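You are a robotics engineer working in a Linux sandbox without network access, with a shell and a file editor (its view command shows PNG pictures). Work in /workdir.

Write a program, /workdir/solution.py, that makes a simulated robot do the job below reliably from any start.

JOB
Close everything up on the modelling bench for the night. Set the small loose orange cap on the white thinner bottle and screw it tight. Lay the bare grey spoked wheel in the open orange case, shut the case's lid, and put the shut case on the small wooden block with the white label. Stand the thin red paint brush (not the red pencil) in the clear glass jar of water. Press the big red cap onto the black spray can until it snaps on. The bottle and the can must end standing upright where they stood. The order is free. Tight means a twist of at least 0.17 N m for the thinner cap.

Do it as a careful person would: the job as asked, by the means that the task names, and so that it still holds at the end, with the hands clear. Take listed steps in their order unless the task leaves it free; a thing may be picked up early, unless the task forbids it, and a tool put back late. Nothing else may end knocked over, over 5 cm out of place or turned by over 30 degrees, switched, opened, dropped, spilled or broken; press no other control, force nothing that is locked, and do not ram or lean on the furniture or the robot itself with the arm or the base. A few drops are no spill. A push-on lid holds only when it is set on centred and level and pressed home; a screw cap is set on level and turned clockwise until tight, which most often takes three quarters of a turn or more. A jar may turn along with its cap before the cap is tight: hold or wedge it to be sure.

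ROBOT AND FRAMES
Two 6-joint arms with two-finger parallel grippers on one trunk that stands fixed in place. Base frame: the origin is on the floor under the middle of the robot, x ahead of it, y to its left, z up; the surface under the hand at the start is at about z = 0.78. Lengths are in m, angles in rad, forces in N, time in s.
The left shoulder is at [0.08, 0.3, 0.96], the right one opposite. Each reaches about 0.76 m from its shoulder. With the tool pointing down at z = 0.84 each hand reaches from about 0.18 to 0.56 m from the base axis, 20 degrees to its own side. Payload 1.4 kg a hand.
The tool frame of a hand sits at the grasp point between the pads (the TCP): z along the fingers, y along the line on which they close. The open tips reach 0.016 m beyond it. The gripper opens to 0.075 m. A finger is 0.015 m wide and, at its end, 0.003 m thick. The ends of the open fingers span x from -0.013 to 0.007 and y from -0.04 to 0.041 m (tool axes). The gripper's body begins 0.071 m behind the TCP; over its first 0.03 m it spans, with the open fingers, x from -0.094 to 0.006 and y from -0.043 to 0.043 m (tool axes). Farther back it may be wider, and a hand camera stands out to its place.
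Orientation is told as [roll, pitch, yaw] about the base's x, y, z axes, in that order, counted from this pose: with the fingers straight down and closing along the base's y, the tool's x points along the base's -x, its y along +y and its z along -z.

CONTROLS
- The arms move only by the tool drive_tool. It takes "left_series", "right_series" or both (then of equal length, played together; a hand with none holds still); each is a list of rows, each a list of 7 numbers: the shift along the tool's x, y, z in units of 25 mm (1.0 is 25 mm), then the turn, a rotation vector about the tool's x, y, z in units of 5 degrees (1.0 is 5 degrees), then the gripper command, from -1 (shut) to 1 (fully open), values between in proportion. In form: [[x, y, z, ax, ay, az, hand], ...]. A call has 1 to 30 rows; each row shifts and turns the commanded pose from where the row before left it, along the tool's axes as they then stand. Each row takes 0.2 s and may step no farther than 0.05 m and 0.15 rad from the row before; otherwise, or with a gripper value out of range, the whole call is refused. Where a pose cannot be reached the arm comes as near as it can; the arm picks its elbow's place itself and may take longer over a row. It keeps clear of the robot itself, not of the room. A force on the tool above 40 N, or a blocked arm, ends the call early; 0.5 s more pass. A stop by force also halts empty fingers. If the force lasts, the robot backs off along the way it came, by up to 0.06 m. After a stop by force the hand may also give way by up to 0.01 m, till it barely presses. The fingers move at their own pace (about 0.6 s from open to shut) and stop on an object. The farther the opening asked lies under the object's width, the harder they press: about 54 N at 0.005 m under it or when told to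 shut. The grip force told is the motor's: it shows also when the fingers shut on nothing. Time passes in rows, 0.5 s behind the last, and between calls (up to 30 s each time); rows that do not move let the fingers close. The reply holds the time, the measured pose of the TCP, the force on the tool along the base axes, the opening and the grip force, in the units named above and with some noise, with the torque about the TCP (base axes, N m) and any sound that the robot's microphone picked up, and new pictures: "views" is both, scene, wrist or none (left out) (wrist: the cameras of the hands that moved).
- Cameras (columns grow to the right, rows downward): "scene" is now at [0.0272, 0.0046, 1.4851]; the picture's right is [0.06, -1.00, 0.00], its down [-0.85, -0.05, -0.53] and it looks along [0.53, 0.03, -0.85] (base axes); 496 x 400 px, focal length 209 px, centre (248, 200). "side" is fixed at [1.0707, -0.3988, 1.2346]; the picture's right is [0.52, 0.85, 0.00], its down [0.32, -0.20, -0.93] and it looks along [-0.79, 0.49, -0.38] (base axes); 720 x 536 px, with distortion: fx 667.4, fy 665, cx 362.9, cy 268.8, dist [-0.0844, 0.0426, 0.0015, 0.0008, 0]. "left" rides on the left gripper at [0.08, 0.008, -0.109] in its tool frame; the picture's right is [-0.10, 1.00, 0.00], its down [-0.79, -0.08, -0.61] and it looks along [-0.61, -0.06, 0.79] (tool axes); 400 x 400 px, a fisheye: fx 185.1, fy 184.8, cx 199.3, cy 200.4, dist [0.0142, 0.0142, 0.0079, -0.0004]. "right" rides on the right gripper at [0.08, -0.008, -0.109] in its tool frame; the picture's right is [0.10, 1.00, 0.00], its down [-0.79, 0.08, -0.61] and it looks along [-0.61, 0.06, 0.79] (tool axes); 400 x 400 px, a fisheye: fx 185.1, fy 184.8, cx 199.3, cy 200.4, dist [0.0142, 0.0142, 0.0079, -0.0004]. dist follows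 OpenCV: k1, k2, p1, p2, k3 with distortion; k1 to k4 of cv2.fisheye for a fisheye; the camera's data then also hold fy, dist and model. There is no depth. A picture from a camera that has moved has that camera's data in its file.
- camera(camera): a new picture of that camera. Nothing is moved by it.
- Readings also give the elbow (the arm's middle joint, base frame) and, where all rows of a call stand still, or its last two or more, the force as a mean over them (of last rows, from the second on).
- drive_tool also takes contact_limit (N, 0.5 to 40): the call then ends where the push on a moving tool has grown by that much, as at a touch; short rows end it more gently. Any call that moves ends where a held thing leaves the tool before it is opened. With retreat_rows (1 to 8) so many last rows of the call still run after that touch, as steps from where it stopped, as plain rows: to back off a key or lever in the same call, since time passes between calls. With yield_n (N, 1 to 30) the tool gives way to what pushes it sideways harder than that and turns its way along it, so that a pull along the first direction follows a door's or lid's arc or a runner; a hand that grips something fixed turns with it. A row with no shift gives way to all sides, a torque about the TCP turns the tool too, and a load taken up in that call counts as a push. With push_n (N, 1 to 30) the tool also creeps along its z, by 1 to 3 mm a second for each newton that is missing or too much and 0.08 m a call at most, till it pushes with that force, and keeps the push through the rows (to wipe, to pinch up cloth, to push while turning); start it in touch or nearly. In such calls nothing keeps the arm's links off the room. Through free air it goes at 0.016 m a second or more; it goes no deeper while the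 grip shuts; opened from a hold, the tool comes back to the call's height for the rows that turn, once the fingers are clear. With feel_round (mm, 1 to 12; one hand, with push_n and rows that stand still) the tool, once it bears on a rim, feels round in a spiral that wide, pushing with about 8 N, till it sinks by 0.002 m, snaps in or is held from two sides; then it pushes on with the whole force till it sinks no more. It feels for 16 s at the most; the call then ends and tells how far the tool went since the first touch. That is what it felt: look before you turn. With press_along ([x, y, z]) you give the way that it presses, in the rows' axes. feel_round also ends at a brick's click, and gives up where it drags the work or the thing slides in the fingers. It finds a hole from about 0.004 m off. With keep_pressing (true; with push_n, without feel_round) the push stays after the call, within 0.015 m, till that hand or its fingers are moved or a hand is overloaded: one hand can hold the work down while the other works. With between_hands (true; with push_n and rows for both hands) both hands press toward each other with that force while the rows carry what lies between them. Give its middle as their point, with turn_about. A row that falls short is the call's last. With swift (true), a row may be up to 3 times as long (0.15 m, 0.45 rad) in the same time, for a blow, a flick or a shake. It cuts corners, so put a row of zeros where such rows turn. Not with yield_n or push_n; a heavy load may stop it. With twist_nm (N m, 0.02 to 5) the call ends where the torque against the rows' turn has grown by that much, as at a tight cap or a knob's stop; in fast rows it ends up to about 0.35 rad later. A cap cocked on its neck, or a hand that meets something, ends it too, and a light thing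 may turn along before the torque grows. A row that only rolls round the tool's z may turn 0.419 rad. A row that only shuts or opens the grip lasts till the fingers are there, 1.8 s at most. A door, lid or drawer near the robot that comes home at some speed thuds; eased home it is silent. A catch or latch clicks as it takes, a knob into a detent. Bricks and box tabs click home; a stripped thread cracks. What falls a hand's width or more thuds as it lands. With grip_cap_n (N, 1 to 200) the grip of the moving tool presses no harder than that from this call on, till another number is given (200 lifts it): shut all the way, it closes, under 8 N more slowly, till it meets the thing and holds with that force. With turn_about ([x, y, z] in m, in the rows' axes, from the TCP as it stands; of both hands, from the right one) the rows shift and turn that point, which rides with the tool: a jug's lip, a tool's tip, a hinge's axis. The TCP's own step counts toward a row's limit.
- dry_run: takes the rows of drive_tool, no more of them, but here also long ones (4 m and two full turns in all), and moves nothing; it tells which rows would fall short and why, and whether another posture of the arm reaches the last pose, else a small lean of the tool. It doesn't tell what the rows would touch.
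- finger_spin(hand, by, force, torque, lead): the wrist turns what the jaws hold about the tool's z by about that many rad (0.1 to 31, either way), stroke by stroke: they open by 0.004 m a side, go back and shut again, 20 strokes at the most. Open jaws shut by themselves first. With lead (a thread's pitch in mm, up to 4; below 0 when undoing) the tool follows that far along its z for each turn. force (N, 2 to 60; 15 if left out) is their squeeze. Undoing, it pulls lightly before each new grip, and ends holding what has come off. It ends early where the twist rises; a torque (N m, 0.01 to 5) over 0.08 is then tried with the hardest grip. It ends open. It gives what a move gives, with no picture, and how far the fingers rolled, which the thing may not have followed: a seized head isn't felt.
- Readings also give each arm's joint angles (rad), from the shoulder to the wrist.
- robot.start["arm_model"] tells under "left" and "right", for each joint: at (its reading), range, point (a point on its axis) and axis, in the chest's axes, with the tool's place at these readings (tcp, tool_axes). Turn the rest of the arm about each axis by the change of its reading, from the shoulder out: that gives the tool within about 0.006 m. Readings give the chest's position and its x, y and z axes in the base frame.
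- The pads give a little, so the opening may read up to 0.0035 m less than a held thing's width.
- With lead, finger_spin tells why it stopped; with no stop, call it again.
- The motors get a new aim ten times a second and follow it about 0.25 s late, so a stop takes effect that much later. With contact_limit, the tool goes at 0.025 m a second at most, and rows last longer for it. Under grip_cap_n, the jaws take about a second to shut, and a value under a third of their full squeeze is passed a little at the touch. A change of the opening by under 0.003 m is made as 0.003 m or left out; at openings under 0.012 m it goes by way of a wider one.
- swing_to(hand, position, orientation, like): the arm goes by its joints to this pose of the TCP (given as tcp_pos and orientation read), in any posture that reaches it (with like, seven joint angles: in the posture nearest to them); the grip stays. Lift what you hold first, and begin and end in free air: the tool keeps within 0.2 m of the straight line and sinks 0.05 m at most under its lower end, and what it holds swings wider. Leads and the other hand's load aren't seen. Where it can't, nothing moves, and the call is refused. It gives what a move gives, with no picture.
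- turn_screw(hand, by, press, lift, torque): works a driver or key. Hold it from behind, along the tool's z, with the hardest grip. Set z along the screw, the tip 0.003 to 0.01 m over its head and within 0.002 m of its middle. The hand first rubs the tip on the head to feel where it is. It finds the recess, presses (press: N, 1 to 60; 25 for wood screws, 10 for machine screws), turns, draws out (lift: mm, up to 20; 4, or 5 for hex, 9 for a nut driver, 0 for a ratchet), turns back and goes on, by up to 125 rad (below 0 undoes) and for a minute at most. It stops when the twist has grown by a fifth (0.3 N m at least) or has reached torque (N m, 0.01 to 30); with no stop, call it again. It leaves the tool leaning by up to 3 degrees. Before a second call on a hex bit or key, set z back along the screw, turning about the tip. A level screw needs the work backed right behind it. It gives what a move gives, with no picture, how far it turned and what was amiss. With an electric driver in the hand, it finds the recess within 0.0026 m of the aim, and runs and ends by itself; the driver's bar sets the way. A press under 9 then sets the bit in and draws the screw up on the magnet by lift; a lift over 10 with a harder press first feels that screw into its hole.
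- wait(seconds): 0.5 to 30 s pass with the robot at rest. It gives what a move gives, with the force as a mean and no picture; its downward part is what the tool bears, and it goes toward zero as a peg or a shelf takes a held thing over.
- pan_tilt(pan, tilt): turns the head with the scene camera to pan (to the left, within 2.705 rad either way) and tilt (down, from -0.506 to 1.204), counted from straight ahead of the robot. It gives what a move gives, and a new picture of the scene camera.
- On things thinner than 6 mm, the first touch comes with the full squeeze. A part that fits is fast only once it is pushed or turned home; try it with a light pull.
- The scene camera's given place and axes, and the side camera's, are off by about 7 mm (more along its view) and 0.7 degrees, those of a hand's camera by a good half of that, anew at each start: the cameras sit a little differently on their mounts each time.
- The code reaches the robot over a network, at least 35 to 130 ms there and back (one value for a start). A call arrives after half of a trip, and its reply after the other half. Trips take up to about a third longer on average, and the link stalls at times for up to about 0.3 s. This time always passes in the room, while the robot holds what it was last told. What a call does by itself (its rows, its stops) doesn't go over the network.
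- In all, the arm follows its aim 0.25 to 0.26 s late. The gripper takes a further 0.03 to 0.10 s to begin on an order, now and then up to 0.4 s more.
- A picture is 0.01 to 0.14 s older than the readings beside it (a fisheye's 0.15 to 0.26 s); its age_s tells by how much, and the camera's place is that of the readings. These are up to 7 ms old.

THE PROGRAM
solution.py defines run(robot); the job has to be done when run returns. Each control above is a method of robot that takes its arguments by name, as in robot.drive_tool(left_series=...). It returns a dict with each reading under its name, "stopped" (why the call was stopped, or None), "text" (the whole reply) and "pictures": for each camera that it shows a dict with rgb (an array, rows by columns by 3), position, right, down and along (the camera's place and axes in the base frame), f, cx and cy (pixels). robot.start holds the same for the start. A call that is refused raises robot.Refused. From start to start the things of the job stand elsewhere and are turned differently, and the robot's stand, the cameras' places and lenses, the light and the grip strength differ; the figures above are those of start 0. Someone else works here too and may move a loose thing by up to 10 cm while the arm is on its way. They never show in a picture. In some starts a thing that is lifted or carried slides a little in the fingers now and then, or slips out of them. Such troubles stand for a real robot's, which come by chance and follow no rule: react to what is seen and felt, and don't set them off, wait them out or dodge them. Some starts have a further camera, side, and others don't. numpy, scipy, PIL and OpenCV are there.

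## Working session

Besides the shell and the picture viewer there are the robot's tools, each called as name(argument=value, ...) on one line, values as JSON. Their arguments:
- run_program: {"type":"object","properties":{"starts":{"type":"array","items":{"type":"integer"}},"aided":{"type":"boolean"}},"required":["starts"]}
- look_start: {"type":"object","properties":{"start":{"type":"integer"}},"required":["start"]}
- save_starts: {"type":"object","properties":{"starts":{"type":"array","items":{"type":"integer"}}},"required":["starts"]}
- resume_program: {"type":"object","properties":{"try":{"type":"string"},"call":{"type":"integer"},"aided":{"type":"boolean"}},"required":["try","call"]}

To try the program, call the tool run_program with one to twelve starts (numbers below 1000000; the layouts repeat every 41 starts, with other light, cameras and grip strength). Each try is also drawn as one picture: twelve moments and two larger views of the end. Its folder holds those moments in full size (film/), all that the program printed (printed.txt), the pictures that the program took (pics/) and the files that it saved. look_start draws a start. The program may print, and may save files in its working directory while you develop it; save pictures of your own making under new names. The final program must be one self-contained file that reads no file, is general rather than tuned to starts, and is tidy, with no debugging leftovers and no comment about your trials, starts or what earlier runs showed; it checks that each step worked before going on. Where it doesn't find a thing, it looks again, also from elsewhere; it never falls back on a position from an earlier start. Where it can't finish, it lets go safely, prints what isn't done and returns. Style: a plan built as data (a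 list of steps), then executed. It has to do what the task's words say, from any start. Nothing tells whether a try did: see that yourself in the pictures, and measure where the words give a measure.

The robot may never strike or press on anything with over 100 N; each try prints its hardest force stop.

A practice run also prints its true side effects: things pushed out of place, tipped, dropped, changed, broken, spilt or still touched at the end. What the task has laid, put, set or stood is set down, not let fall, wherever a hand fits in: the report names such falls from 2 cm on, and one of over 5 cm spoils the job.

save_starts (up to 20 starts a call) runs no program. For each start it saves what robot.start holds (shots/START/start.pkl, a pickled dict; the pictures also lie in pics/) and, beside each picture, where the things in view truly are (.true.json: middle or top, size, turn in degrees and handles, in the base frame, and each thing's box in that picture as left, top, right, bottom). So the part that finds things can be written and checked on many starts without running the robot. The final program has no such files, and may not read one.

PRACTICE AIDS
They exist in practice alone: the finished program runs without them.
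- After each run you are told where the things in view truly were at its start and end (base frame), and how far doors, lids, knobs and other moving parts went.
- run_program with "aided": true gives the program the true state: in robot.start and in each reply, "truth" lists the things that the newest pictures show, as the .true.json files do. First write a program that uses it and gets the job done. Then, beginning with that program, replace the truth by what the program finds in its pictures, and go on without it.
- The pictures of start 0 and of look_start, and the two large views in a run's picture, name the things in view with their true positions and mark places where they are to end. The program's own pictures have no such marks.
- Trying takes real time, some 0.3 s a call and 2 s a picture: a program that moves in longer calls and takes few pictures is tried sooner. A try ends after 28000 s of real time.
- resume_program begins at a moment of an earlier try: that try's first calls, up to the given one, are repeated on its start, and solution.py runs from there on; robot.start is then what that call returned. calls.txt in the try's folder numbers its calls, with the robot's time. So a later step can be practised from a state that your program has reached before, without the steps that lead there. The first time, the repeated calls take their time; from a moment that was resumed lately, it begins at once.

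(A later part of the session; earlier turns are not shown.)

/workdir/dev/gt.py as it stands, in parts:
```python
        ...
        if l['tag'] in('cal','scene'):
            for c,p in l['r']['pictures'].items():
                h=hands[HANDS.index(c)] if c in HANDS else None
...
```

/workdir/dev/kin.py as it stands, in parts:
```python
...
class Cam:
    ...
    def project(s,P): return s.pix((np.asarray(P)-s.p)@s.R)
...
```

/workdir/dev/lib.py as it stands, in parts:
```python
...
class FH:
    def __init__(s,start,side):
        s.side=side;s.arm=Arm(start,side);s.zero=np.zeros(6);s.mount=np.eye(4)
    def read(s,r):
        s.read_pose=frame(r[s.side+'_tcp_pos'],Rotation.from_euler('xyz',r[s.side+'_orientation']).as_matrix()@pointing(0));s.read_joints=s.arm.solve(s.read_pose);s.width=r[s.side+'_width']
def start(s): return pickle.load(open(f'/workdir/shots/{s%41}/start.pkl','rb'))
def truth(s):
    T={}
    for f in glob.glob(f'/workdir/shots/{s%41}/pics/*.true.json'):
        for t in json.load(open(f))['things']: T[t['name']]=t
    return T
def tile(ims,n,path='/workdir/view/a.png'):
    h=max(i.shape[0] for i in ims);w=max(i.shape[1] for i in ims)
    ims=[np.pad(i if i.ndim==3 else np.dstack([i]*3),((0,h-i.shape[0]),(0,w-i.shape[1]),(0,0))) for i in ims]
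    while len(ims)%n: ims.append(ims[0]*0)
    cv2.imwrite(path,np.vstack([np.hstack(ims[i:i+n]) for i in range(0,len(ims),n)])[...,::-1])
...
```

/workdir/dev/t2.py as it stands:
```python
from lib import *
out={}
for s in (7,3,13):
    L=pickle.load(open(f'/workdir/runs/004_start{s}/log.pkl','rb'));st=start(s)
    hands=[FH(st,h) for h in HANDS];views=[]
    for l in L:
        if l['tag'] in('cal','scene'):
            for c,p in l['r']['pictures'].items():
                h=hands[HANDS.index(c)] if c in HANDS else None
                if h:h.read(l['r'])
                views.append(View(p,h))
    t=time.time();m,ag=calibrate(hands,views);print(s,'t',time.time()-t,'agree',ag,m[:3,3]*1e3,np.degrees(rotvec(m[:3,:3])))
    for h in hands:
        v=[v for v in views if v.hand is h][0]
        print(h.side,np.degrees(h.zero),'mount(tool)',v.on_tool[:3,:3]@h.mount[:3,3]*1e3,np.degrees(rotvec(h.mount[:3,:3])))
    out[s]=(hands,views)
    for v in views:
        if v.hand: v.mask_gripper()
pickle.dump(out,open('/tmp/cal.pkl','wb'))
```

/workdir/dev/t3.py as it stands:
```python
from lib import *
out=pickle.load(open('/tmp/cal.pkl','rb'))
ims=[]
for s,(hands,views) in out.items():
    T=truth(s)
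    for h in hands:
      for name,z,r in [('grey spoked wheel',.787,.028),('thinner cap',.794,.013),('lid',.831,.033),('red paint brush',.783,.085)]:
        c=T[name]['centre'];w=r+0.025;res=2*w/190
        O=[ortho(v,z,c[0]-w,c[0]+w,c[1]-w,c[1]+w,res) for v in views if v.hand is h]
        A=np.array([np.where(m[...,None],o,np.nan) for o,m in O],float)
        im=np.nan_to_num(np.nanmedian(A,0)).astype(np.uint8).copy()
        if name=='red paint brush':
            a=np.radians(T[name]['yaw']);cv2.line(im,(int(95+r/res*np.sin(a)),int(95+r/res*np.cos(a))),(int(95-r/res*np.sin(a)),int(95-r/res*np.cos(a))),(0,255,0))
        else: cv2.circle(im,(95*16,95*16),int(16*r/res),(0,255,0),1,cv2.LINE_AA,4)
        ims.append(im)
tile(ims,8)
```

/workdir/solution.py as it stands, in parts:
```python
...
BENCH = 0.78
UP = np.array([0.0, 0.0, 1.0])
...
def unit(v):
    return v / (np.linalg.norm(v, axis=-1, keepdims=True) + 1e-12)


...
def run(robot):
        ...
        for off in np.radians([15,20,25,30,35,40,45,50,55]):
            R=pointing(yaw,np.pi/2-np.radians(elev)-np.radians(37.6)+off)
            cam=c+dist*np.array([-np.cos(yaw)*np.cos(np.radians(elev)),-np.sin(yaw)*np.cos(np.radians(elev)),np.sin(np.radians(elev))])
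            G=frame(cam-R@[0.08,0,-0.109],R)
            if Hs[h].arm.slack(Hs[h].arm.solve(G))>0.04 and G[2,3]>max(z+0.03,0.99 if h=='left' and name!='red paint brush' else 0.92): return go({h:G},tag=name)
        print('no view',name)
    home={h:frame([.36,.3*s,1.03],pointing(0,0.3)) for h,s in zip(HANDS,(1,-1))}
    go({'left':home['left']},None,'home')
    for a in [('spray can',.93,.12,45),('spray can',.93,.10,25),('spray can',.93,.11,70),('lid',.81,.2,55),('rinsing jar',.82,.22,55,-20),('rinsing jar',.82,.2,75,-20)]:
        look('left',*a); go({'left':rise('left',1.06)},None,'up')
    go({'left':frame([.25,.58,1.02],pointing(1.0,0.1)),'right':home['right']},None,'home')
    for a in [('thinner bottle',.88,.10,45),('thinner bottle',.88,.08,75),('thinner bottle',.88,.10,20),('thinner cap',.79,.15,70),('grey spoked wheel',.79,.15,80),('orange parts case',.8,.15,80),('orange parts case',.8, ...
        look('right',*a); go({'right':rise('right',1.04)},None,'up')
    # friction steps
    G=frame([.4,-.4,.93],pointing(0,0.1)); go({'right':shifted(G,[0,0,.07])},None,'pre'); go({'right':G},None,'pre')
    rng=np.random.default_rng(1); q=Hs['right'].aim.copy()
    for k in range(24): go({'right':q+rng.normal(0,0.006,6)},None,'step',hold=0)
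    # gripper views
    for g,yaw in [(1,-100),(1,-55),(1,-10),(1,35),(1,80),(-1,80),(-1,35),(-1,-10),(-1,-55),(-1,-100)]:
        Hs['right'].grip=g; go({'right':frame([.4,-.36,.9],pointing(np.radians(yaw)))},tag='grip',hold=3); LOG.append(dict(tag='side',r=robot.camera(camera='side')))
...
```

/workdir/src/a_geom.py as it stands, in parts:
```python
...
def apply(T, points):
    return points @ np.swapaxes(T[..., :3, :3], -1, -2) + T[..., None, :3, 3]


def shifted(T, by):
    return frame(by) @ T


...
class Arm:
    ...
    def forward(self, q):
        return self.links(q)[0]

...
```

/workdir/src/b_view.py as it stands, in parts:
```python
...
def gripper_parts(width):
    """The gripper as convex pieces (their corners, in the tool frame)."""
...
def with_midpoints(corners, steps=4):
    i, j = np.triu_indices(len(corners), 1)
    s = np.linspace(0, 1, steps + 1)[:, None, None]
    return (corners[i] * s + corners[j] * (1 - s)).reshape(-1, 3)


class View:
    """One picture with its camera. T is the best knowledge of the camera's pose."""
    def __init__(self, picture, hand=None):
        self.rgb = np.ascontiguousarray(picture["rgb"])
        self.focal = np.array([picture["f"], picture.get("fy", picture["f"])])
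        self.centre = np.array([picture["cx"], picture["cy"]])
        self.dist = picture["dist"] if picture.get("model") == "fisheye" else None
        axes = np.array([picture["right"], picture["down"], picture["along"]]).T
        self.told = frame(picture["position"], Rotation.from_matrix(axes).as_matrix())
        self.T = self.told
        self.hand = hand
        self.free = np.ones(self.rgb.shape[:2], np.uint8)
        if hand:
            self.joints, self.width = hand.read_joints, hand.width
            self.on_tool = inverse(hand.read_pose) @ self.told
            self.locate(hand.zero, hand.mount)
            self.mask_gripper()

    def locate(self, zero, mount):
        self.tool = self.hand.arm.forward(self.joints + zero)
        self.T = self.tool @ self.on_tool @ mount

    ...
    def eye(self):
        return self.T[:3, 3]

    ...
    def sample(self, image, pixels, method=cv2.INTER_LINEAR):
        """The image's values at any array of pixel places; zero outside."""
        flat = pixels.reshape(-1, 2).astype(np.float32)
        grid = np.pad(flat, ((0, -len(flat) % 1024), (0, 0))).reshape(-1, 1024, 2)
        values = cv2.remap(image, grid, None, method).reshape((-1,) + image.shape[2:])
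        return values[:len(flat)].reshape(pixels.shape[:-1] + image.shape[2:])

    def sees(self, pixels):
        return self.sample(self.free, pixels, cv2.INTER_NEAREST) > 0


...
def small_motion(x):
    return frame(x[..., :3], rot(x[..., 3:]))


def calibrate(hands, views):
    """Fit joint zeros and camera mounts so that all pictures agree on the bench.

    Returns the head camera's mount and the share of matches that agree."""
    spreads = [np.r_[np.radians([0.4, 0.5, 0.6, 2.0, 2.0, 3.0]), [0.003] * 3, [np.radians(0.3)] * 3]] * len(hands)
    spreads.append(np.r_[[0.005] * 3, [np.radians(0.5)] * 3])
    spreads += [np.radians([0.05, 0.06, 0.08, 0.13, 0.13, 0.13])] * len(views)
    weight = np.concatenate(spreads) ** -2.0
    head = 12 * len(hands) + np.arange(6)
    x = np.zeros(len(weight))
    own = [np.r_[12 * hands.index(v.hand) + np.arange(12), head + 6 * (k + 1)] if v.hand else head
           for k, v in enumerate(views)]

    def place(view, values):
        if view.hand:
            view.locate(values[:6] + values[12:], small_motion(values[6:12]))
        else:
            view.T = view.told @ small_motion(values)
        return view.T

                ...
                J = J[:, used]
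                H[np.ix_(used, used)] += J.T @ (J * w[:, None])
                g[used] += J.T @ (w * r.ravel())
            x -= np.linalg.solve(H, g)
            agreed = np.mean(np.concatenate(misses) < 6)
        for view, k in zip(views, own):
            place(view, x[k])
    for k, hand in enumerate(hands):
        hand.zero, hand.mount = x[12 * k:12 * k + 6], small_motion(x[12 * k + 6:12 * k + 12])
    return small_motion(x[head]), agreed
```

```bash
cd /workdir/dev
cat > t5.py <<'E'
from lib import *
import kin
def front(s,name,w,z0,z1,res):
    c=kin.Cam(start(s)['pictures']['side']);p=np.array(truth(s)[name]['centre']);d=unit((p-c.p)*[1,1,0]);t=np.array([d[1],-d[0],0])
    Zs,U=np.meshgrid(np.arange(z1,z0,-res),np.arange(-w,w,res),indexing='ij')
    P=np.r_[p[:2],0]+U[...,None]*t+(Zs[...,None]+BENCH)*UP
    uv=c.project(P).astype(np.float32);im=cv2.remap(c.rgb,uv[...,0],uv[...,1],cv2.INTER_CUBIC)
    im=(255*(im/255.)**.75).astype(np.uint8)
    for z in np.arange(0,z1,.01):
        y=int((z1-z)/res);cv2.line(im,(0,y),(12,y),(0,255,0));cv2.putText(im,str(int(round(z*1e3))),(14,y+4),0,.35,(0,255,0))
    for u in np.arange(-w,w,.01): cv2.line(im,(int((u+w)/res),0),(int((u+w)/res),10),(0,255,0))
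    print(s,name,'elev',np.degrees(np.arctan2(c.p[2]-p[2],np.linalg.norm((p-c.p)[:2]))).round(1))
    return im
tile([front(14,'spray can',.05,-.02,.2,.0003),front(3,'spray can',.05,-.02,.2,.0003),front(1,'thinner bottle',.04,-.015,.13,.0002),front(11,'thinner bottle',.04,-.015,.13,.0002)],4)
tile([front(14,'rinsing jar',.06,-.025,.1,.0003),front(3,'rinsing jar',.06,-.025,.1,.0003),front(14,'lid',.05,-.02,.07,.00025),front(11,'thinner cap',.025,-.01,.03,.000125),front(1,'grey spoked wheel',.04,-.02,.03,.0002),front(1,'orange parts case',.08,-.025,.11,.0004),front(11,'orange parts case',.08,-.025,.11,.0004),front(7,'orange parts case',.08,-.025,.11,.0004)],4,'/workdir/view/b.png')
E
python3 t5.py
```

```text
14 spray can elev 18.1
3 spray can elev 20.6
1 thinner bottle elev 19.7
11 thinner bottle elev 23.2
14 rinsing jar elev 27.8
3 rinsing jar elev 31.2
14 lid elev 26.5
11 thinner cap elev 28.5
1 grey spoked wheel elev 28.6
1 orange parts case elev 23.2
11 orange parts case elev 21.2
7 orange parts case elev 23.0
```

View /workdir/view/a.png

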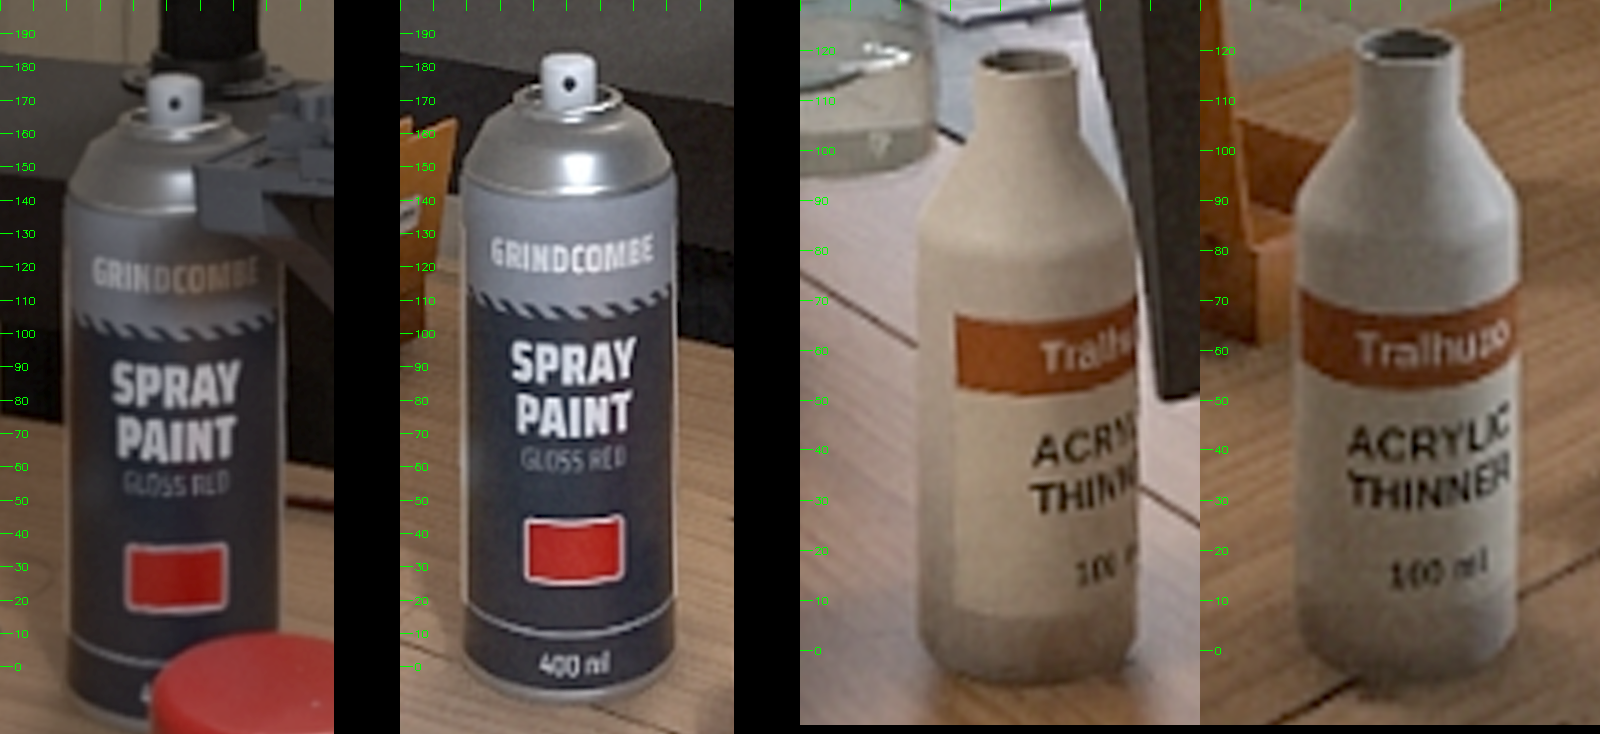

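View /workdir/view/b.png

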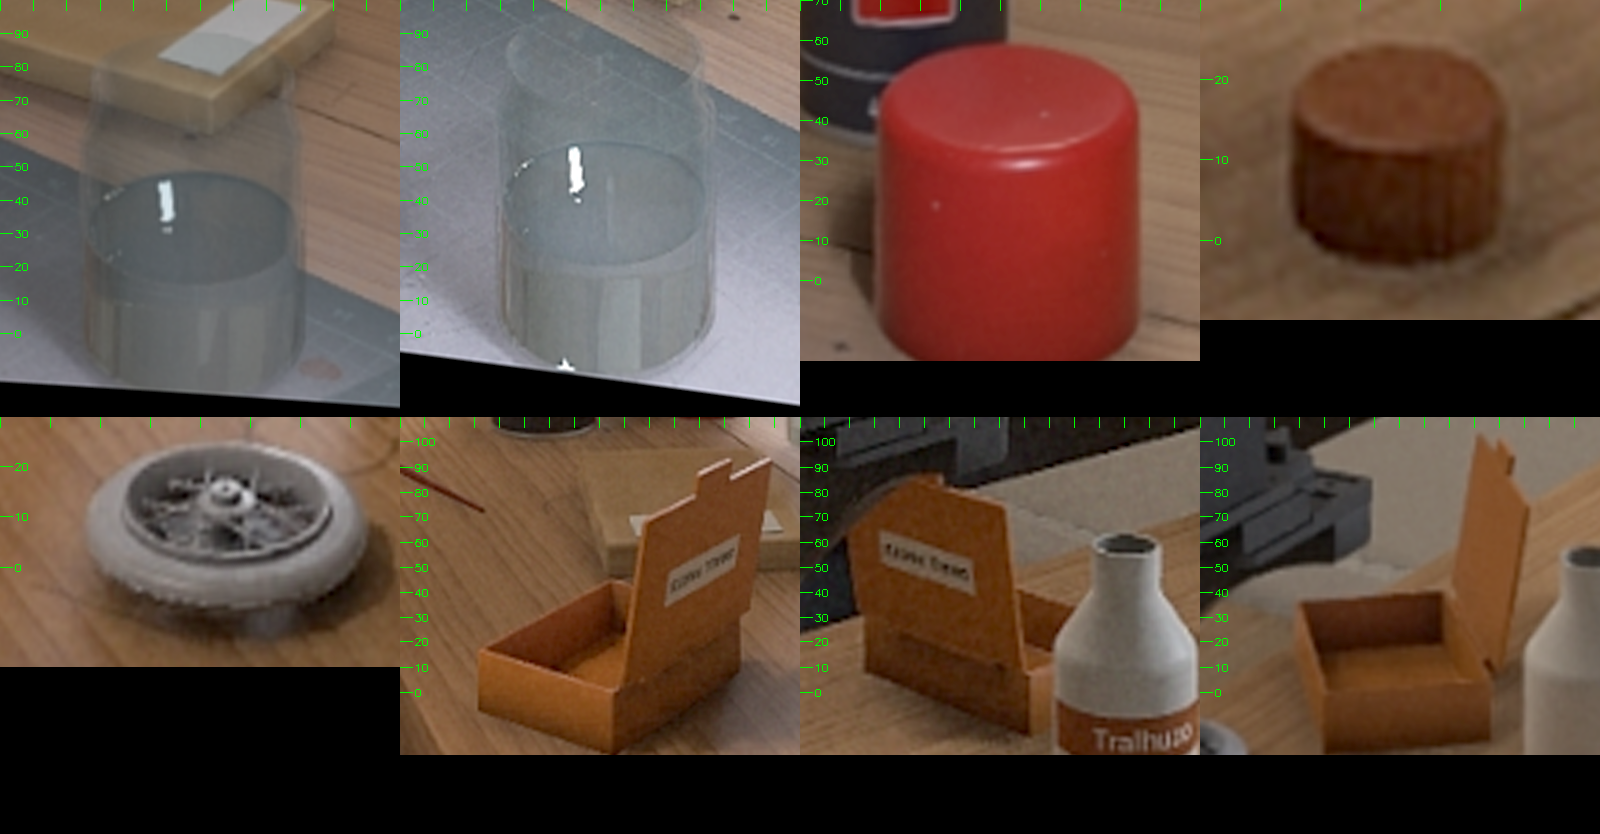

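```bash
cd /workdir/dev; cat > t6.py <<'E'
from lib import *
def wood(v):
    X,Y=np.meshgrid(np.arange(.27,.46,.004),np.arange(-.42,.42,.004));uv=v.project(np.stack([X,Y,0*X+BENCH],-1)).reshape(-1,2)
    c=v.sample(v.rgb,uv)[v.sees(uv)].astype(float);c=c[c[:,0]>1.3*c[:,2]+5];return np.median(c,0)
ims=[]
for s in range(40):
    st=start(s);row=[]
    for c in('scene','left','right'):
        h=FH(st,c) if c!='scene' else None
        if h:h.read(st)
        v=View(st['pictures'][c],h);w=wood(v);row.append(np.r_[w[1],np.log(w[0]/w[1]),np.log(w[1]/w[2])])
        if s in(0,2,5,24) and c!='left':
            im=cv2.GaussianBlur(v.rgb.astype(np.float32),(0,0),.6)/w+.04;L=np.log(im)
            a,b=L[...,0]-L[...,1],L[...,1]-L[...,2]
            if c=='scene':
                u0,v0=v.project(np.array([.46,0,.8])).astype(int);sl=np.s_[max(v0-60,0):v0+70,u0-100:u0+100];k=2
            else: sl=np.s_[20:280,0:400];k=1
            for m in (v.rgb,np.clip(128+a*300,0,255).astype(np.uint8),np.clip(128+b*300,0,255).astype(np.uint8)):
                ims.append(cv2.resize(m[sl],None,fx=k,fy=k))
    if s<10:print(s,*row)
tile([ims[i] for i in [0,1,2,3,6,7,8,4,12,13,14,5,18,19,20,9,15,16,17,10]],4)
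E
python3 t6.py
```

```text
0 [78.    0.3   0.39] [93.    0.38  0.46] [77.    0.4   0.49]
1 [72.    0.41  0.54] [69.    0.38  0.41] [56.    0.41  0.56]
2 [60.    0.39  0.46] [75.    0.37  0.37] [66.    0.45  0.55]
3 [74.    0.41  0.43] [83.    0.32  0.39] [60.    0.39  0.48]
4 [61.    0.39  0.53] [71.    0.38  0.43] [58.    0.39  0.53]
5 [74.    0.36  0.45] [80.    0.35  0.39] [61.    0.41  0.47]
6 [68.    0.36  0.41] [76.    0.4   0.46] [61.    0.39  0.5 ]
7 [73.    0.38  0.51] [90.    0.34  0.42] [63.    0.41  0.51]
8 [73.    0.33  0.42] [87.    0.35  0.37] [64.    0.42  0.52]
9 [69.    0.36  0.45] [88.    0.37  0.42] [64.    0.39  0.47]
```

View /workdir/view/a.png

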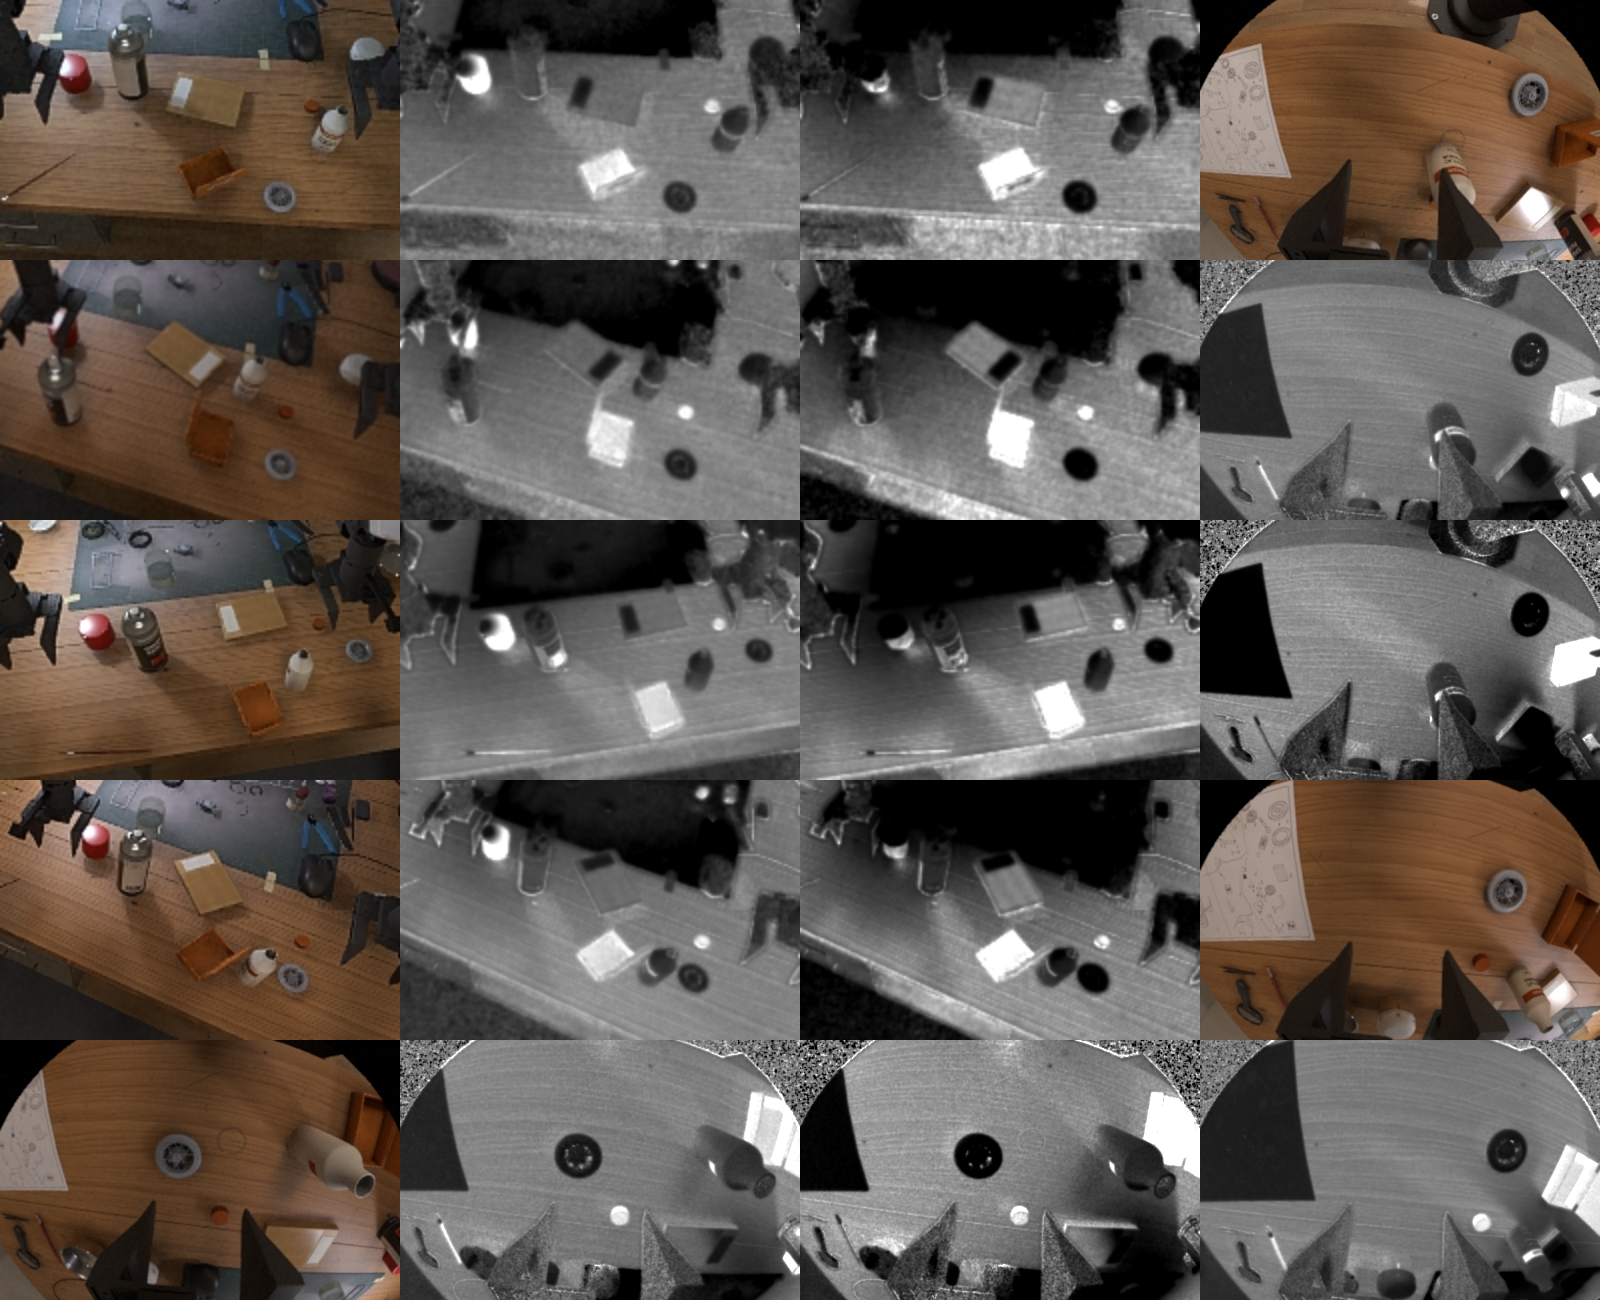

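```bash
cd /workdir; python3 - <<'E'
s=open('src/b_view.py').read()
s=s.replace("""            self.locate(hand.zero, hand.mount)
""","""            self.locate(hand.zero, hand.base, hand.mount)
""")
s=s.replace("""    def locate(self, zero, mount):
        self.tool = self.hand.arm.forward(self.joints + zero)
""","""    def locate(self, zero, base, mount):
        self.tool = shifted(self.hand.arm.forward(self.joints + zero), base)
""")
s=s.replace("""    spreads = [np.r_[np.radians([0.4, 0.5, 0.6, 2.0, 2.0, 3.0]), [0.003] * 3, [np.radians(0.3)] * 3]] * len(hands)
""","""    spreads = [np.r_[np.radians([0.3, 0.3, 0.3, 2.5, 2.0, 2.5]), [0.0025] * 3, [0.003] * 3, [np.radians(0.3)] * 3]]
    spreads *= len(hands)
""")
s=s.replace("head = 12 * len(hands) + np.arange(6)","head = 15 * len(hands) + np.arange(6)")
s=s.replace("np.r_[12 * hands.index(v.hand) + np.arange(12)","np.r_[15 * hands.index(v.hand) + np.arange(15)")
s=s.replace("""    def place(view, values):
        if view.hand:
            view.locate(values[:6] + values[12:], small_motion(values[6:12]))
""","""    def errors(hand, values):
        # The readings are nearly right about the fingertips in the rest pose.
        read, true = hand.arm.forward([hand.rest, hand.rest + values[:6]])[:, :3, 3]
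        return values[:6], values[6:9] + read - true, small_motion(values[9:15])

    def place(view, values):
        if view.hand:
            zero, base, mount = errors(view.hand, values)
            view.locate(zero + values[15:], base, mount)
""")
s=s.replace("hand.zero, hand.mount = x[12 * k:12 * k + 6], small_motion(x[12 * k + 6:12 * k + 12])","hand.zero, hand.base, hand.mount = errors(hand, x[15 * k:15 * k + 15])")
open('src/b_view.py','w').write(s)
s=open('dev/lib.py').read()
s=s.replace("s.mount=np.eye(4)","s.mount=np.eye(4);s.base=np.zeros(3);s.read(start);s.rest=s.read_joints")
open('dev/lib.py','w').write(s)
E
cd dev; sed -i 's/print(h.side,np.degrees(h.zero),/print(h.side,np.degrees(h.zero),h.base*1e3,/' t2.py; python3 t2.py; python3 t3.py 2>/dev/null
cat > t7.py <<'E'
from lib import *
out=pickle.load(open('/tmp/cal.pkl','rb'));ims=[]
for s,(hands,views) in out.items():
    for h in hands:
        V=[v for v in views if v.hand is h];v=V[0]
        im=np.percentile([u.rgb for u in V],70,axis=0);im=(255*(im/255)**.6).astype(np.uint8);k=3 if len(ims)<2 else 3
        im=cv2.resize(im,None,fx=k,fy=k,interpolation=cv2.INTER_CUBIC)
        for part in gripper_parts(v.width)[2:]:
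            o=cv2.convexHull(((v.project(apply(v.tool,with_midpoints(part)))+.5)*k-.5).round().astype(np.int32));cv2.polylines(im,[o],True,(0,255,0))
        ims.append(im[160*k:300*k,70*k:335*k])
tile(ims,2,'/workdir/view/b.png')
E
python3 t7.py
```

```text
7 t 13.071138620376587 agree 0.6837240757439135 [ 5.25 -2.69 24.52] [-0.28  0.32  0.21]
left [ 0.34  0.02 -0.23  3.15  1.2   0.6 ] [11.19  2.39 -5.07] mount(tool) [ 3.41  3.78 -5.79] [-0.08  0.05 -0.03]
right [-0.17  0.22 -0.25 -1.48  0.08 -1.63] [-10.42   2.48  -0.55] mount(tool) [-1.03  2.37 -2.9 ] [-0.06  0.42  0.23]
3 t 14.362719058990479 agree 0.7025948103792415 [0.57 0.24 2.51] [ 0.   -0.38 -0.1 ]
left [-0.07  0.2  -0.15  3.82 -0.54  0.12] [14.76 -1.52 -7.02] mount(tool) [1.66 0.94 1.47] [0.05 0.3  0.21]
right [-0.14  0.14 -0.31  1.21 -0.82  0.91] [ 3.96 -1.73 -3.14] mount(tool) [ 1.52  4.3  -1.1 ] [-0.27  0.09 -0.02]
13 t 13.311049938201904 agree 0.6923848812576653 [ 0.01 -1.14  7.58] [-0.83 -0.18 -0.3 ]
left [-0.12  0.17 -0.25 -3.08 -0.15 -1.28] [-13.69   1.9   -1.34] mount(tool) [-1.46 -1.67 -0.15] [-0.13 -0.09 -0.04]
right [ 0.16 -0.15 -0.22 -0.58  1.72 -2.47] [-5.5   5.24 -4.01] mount(tool) [-0.37 -0.15  0.45] [0.12 0.2  0.1 ]
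```

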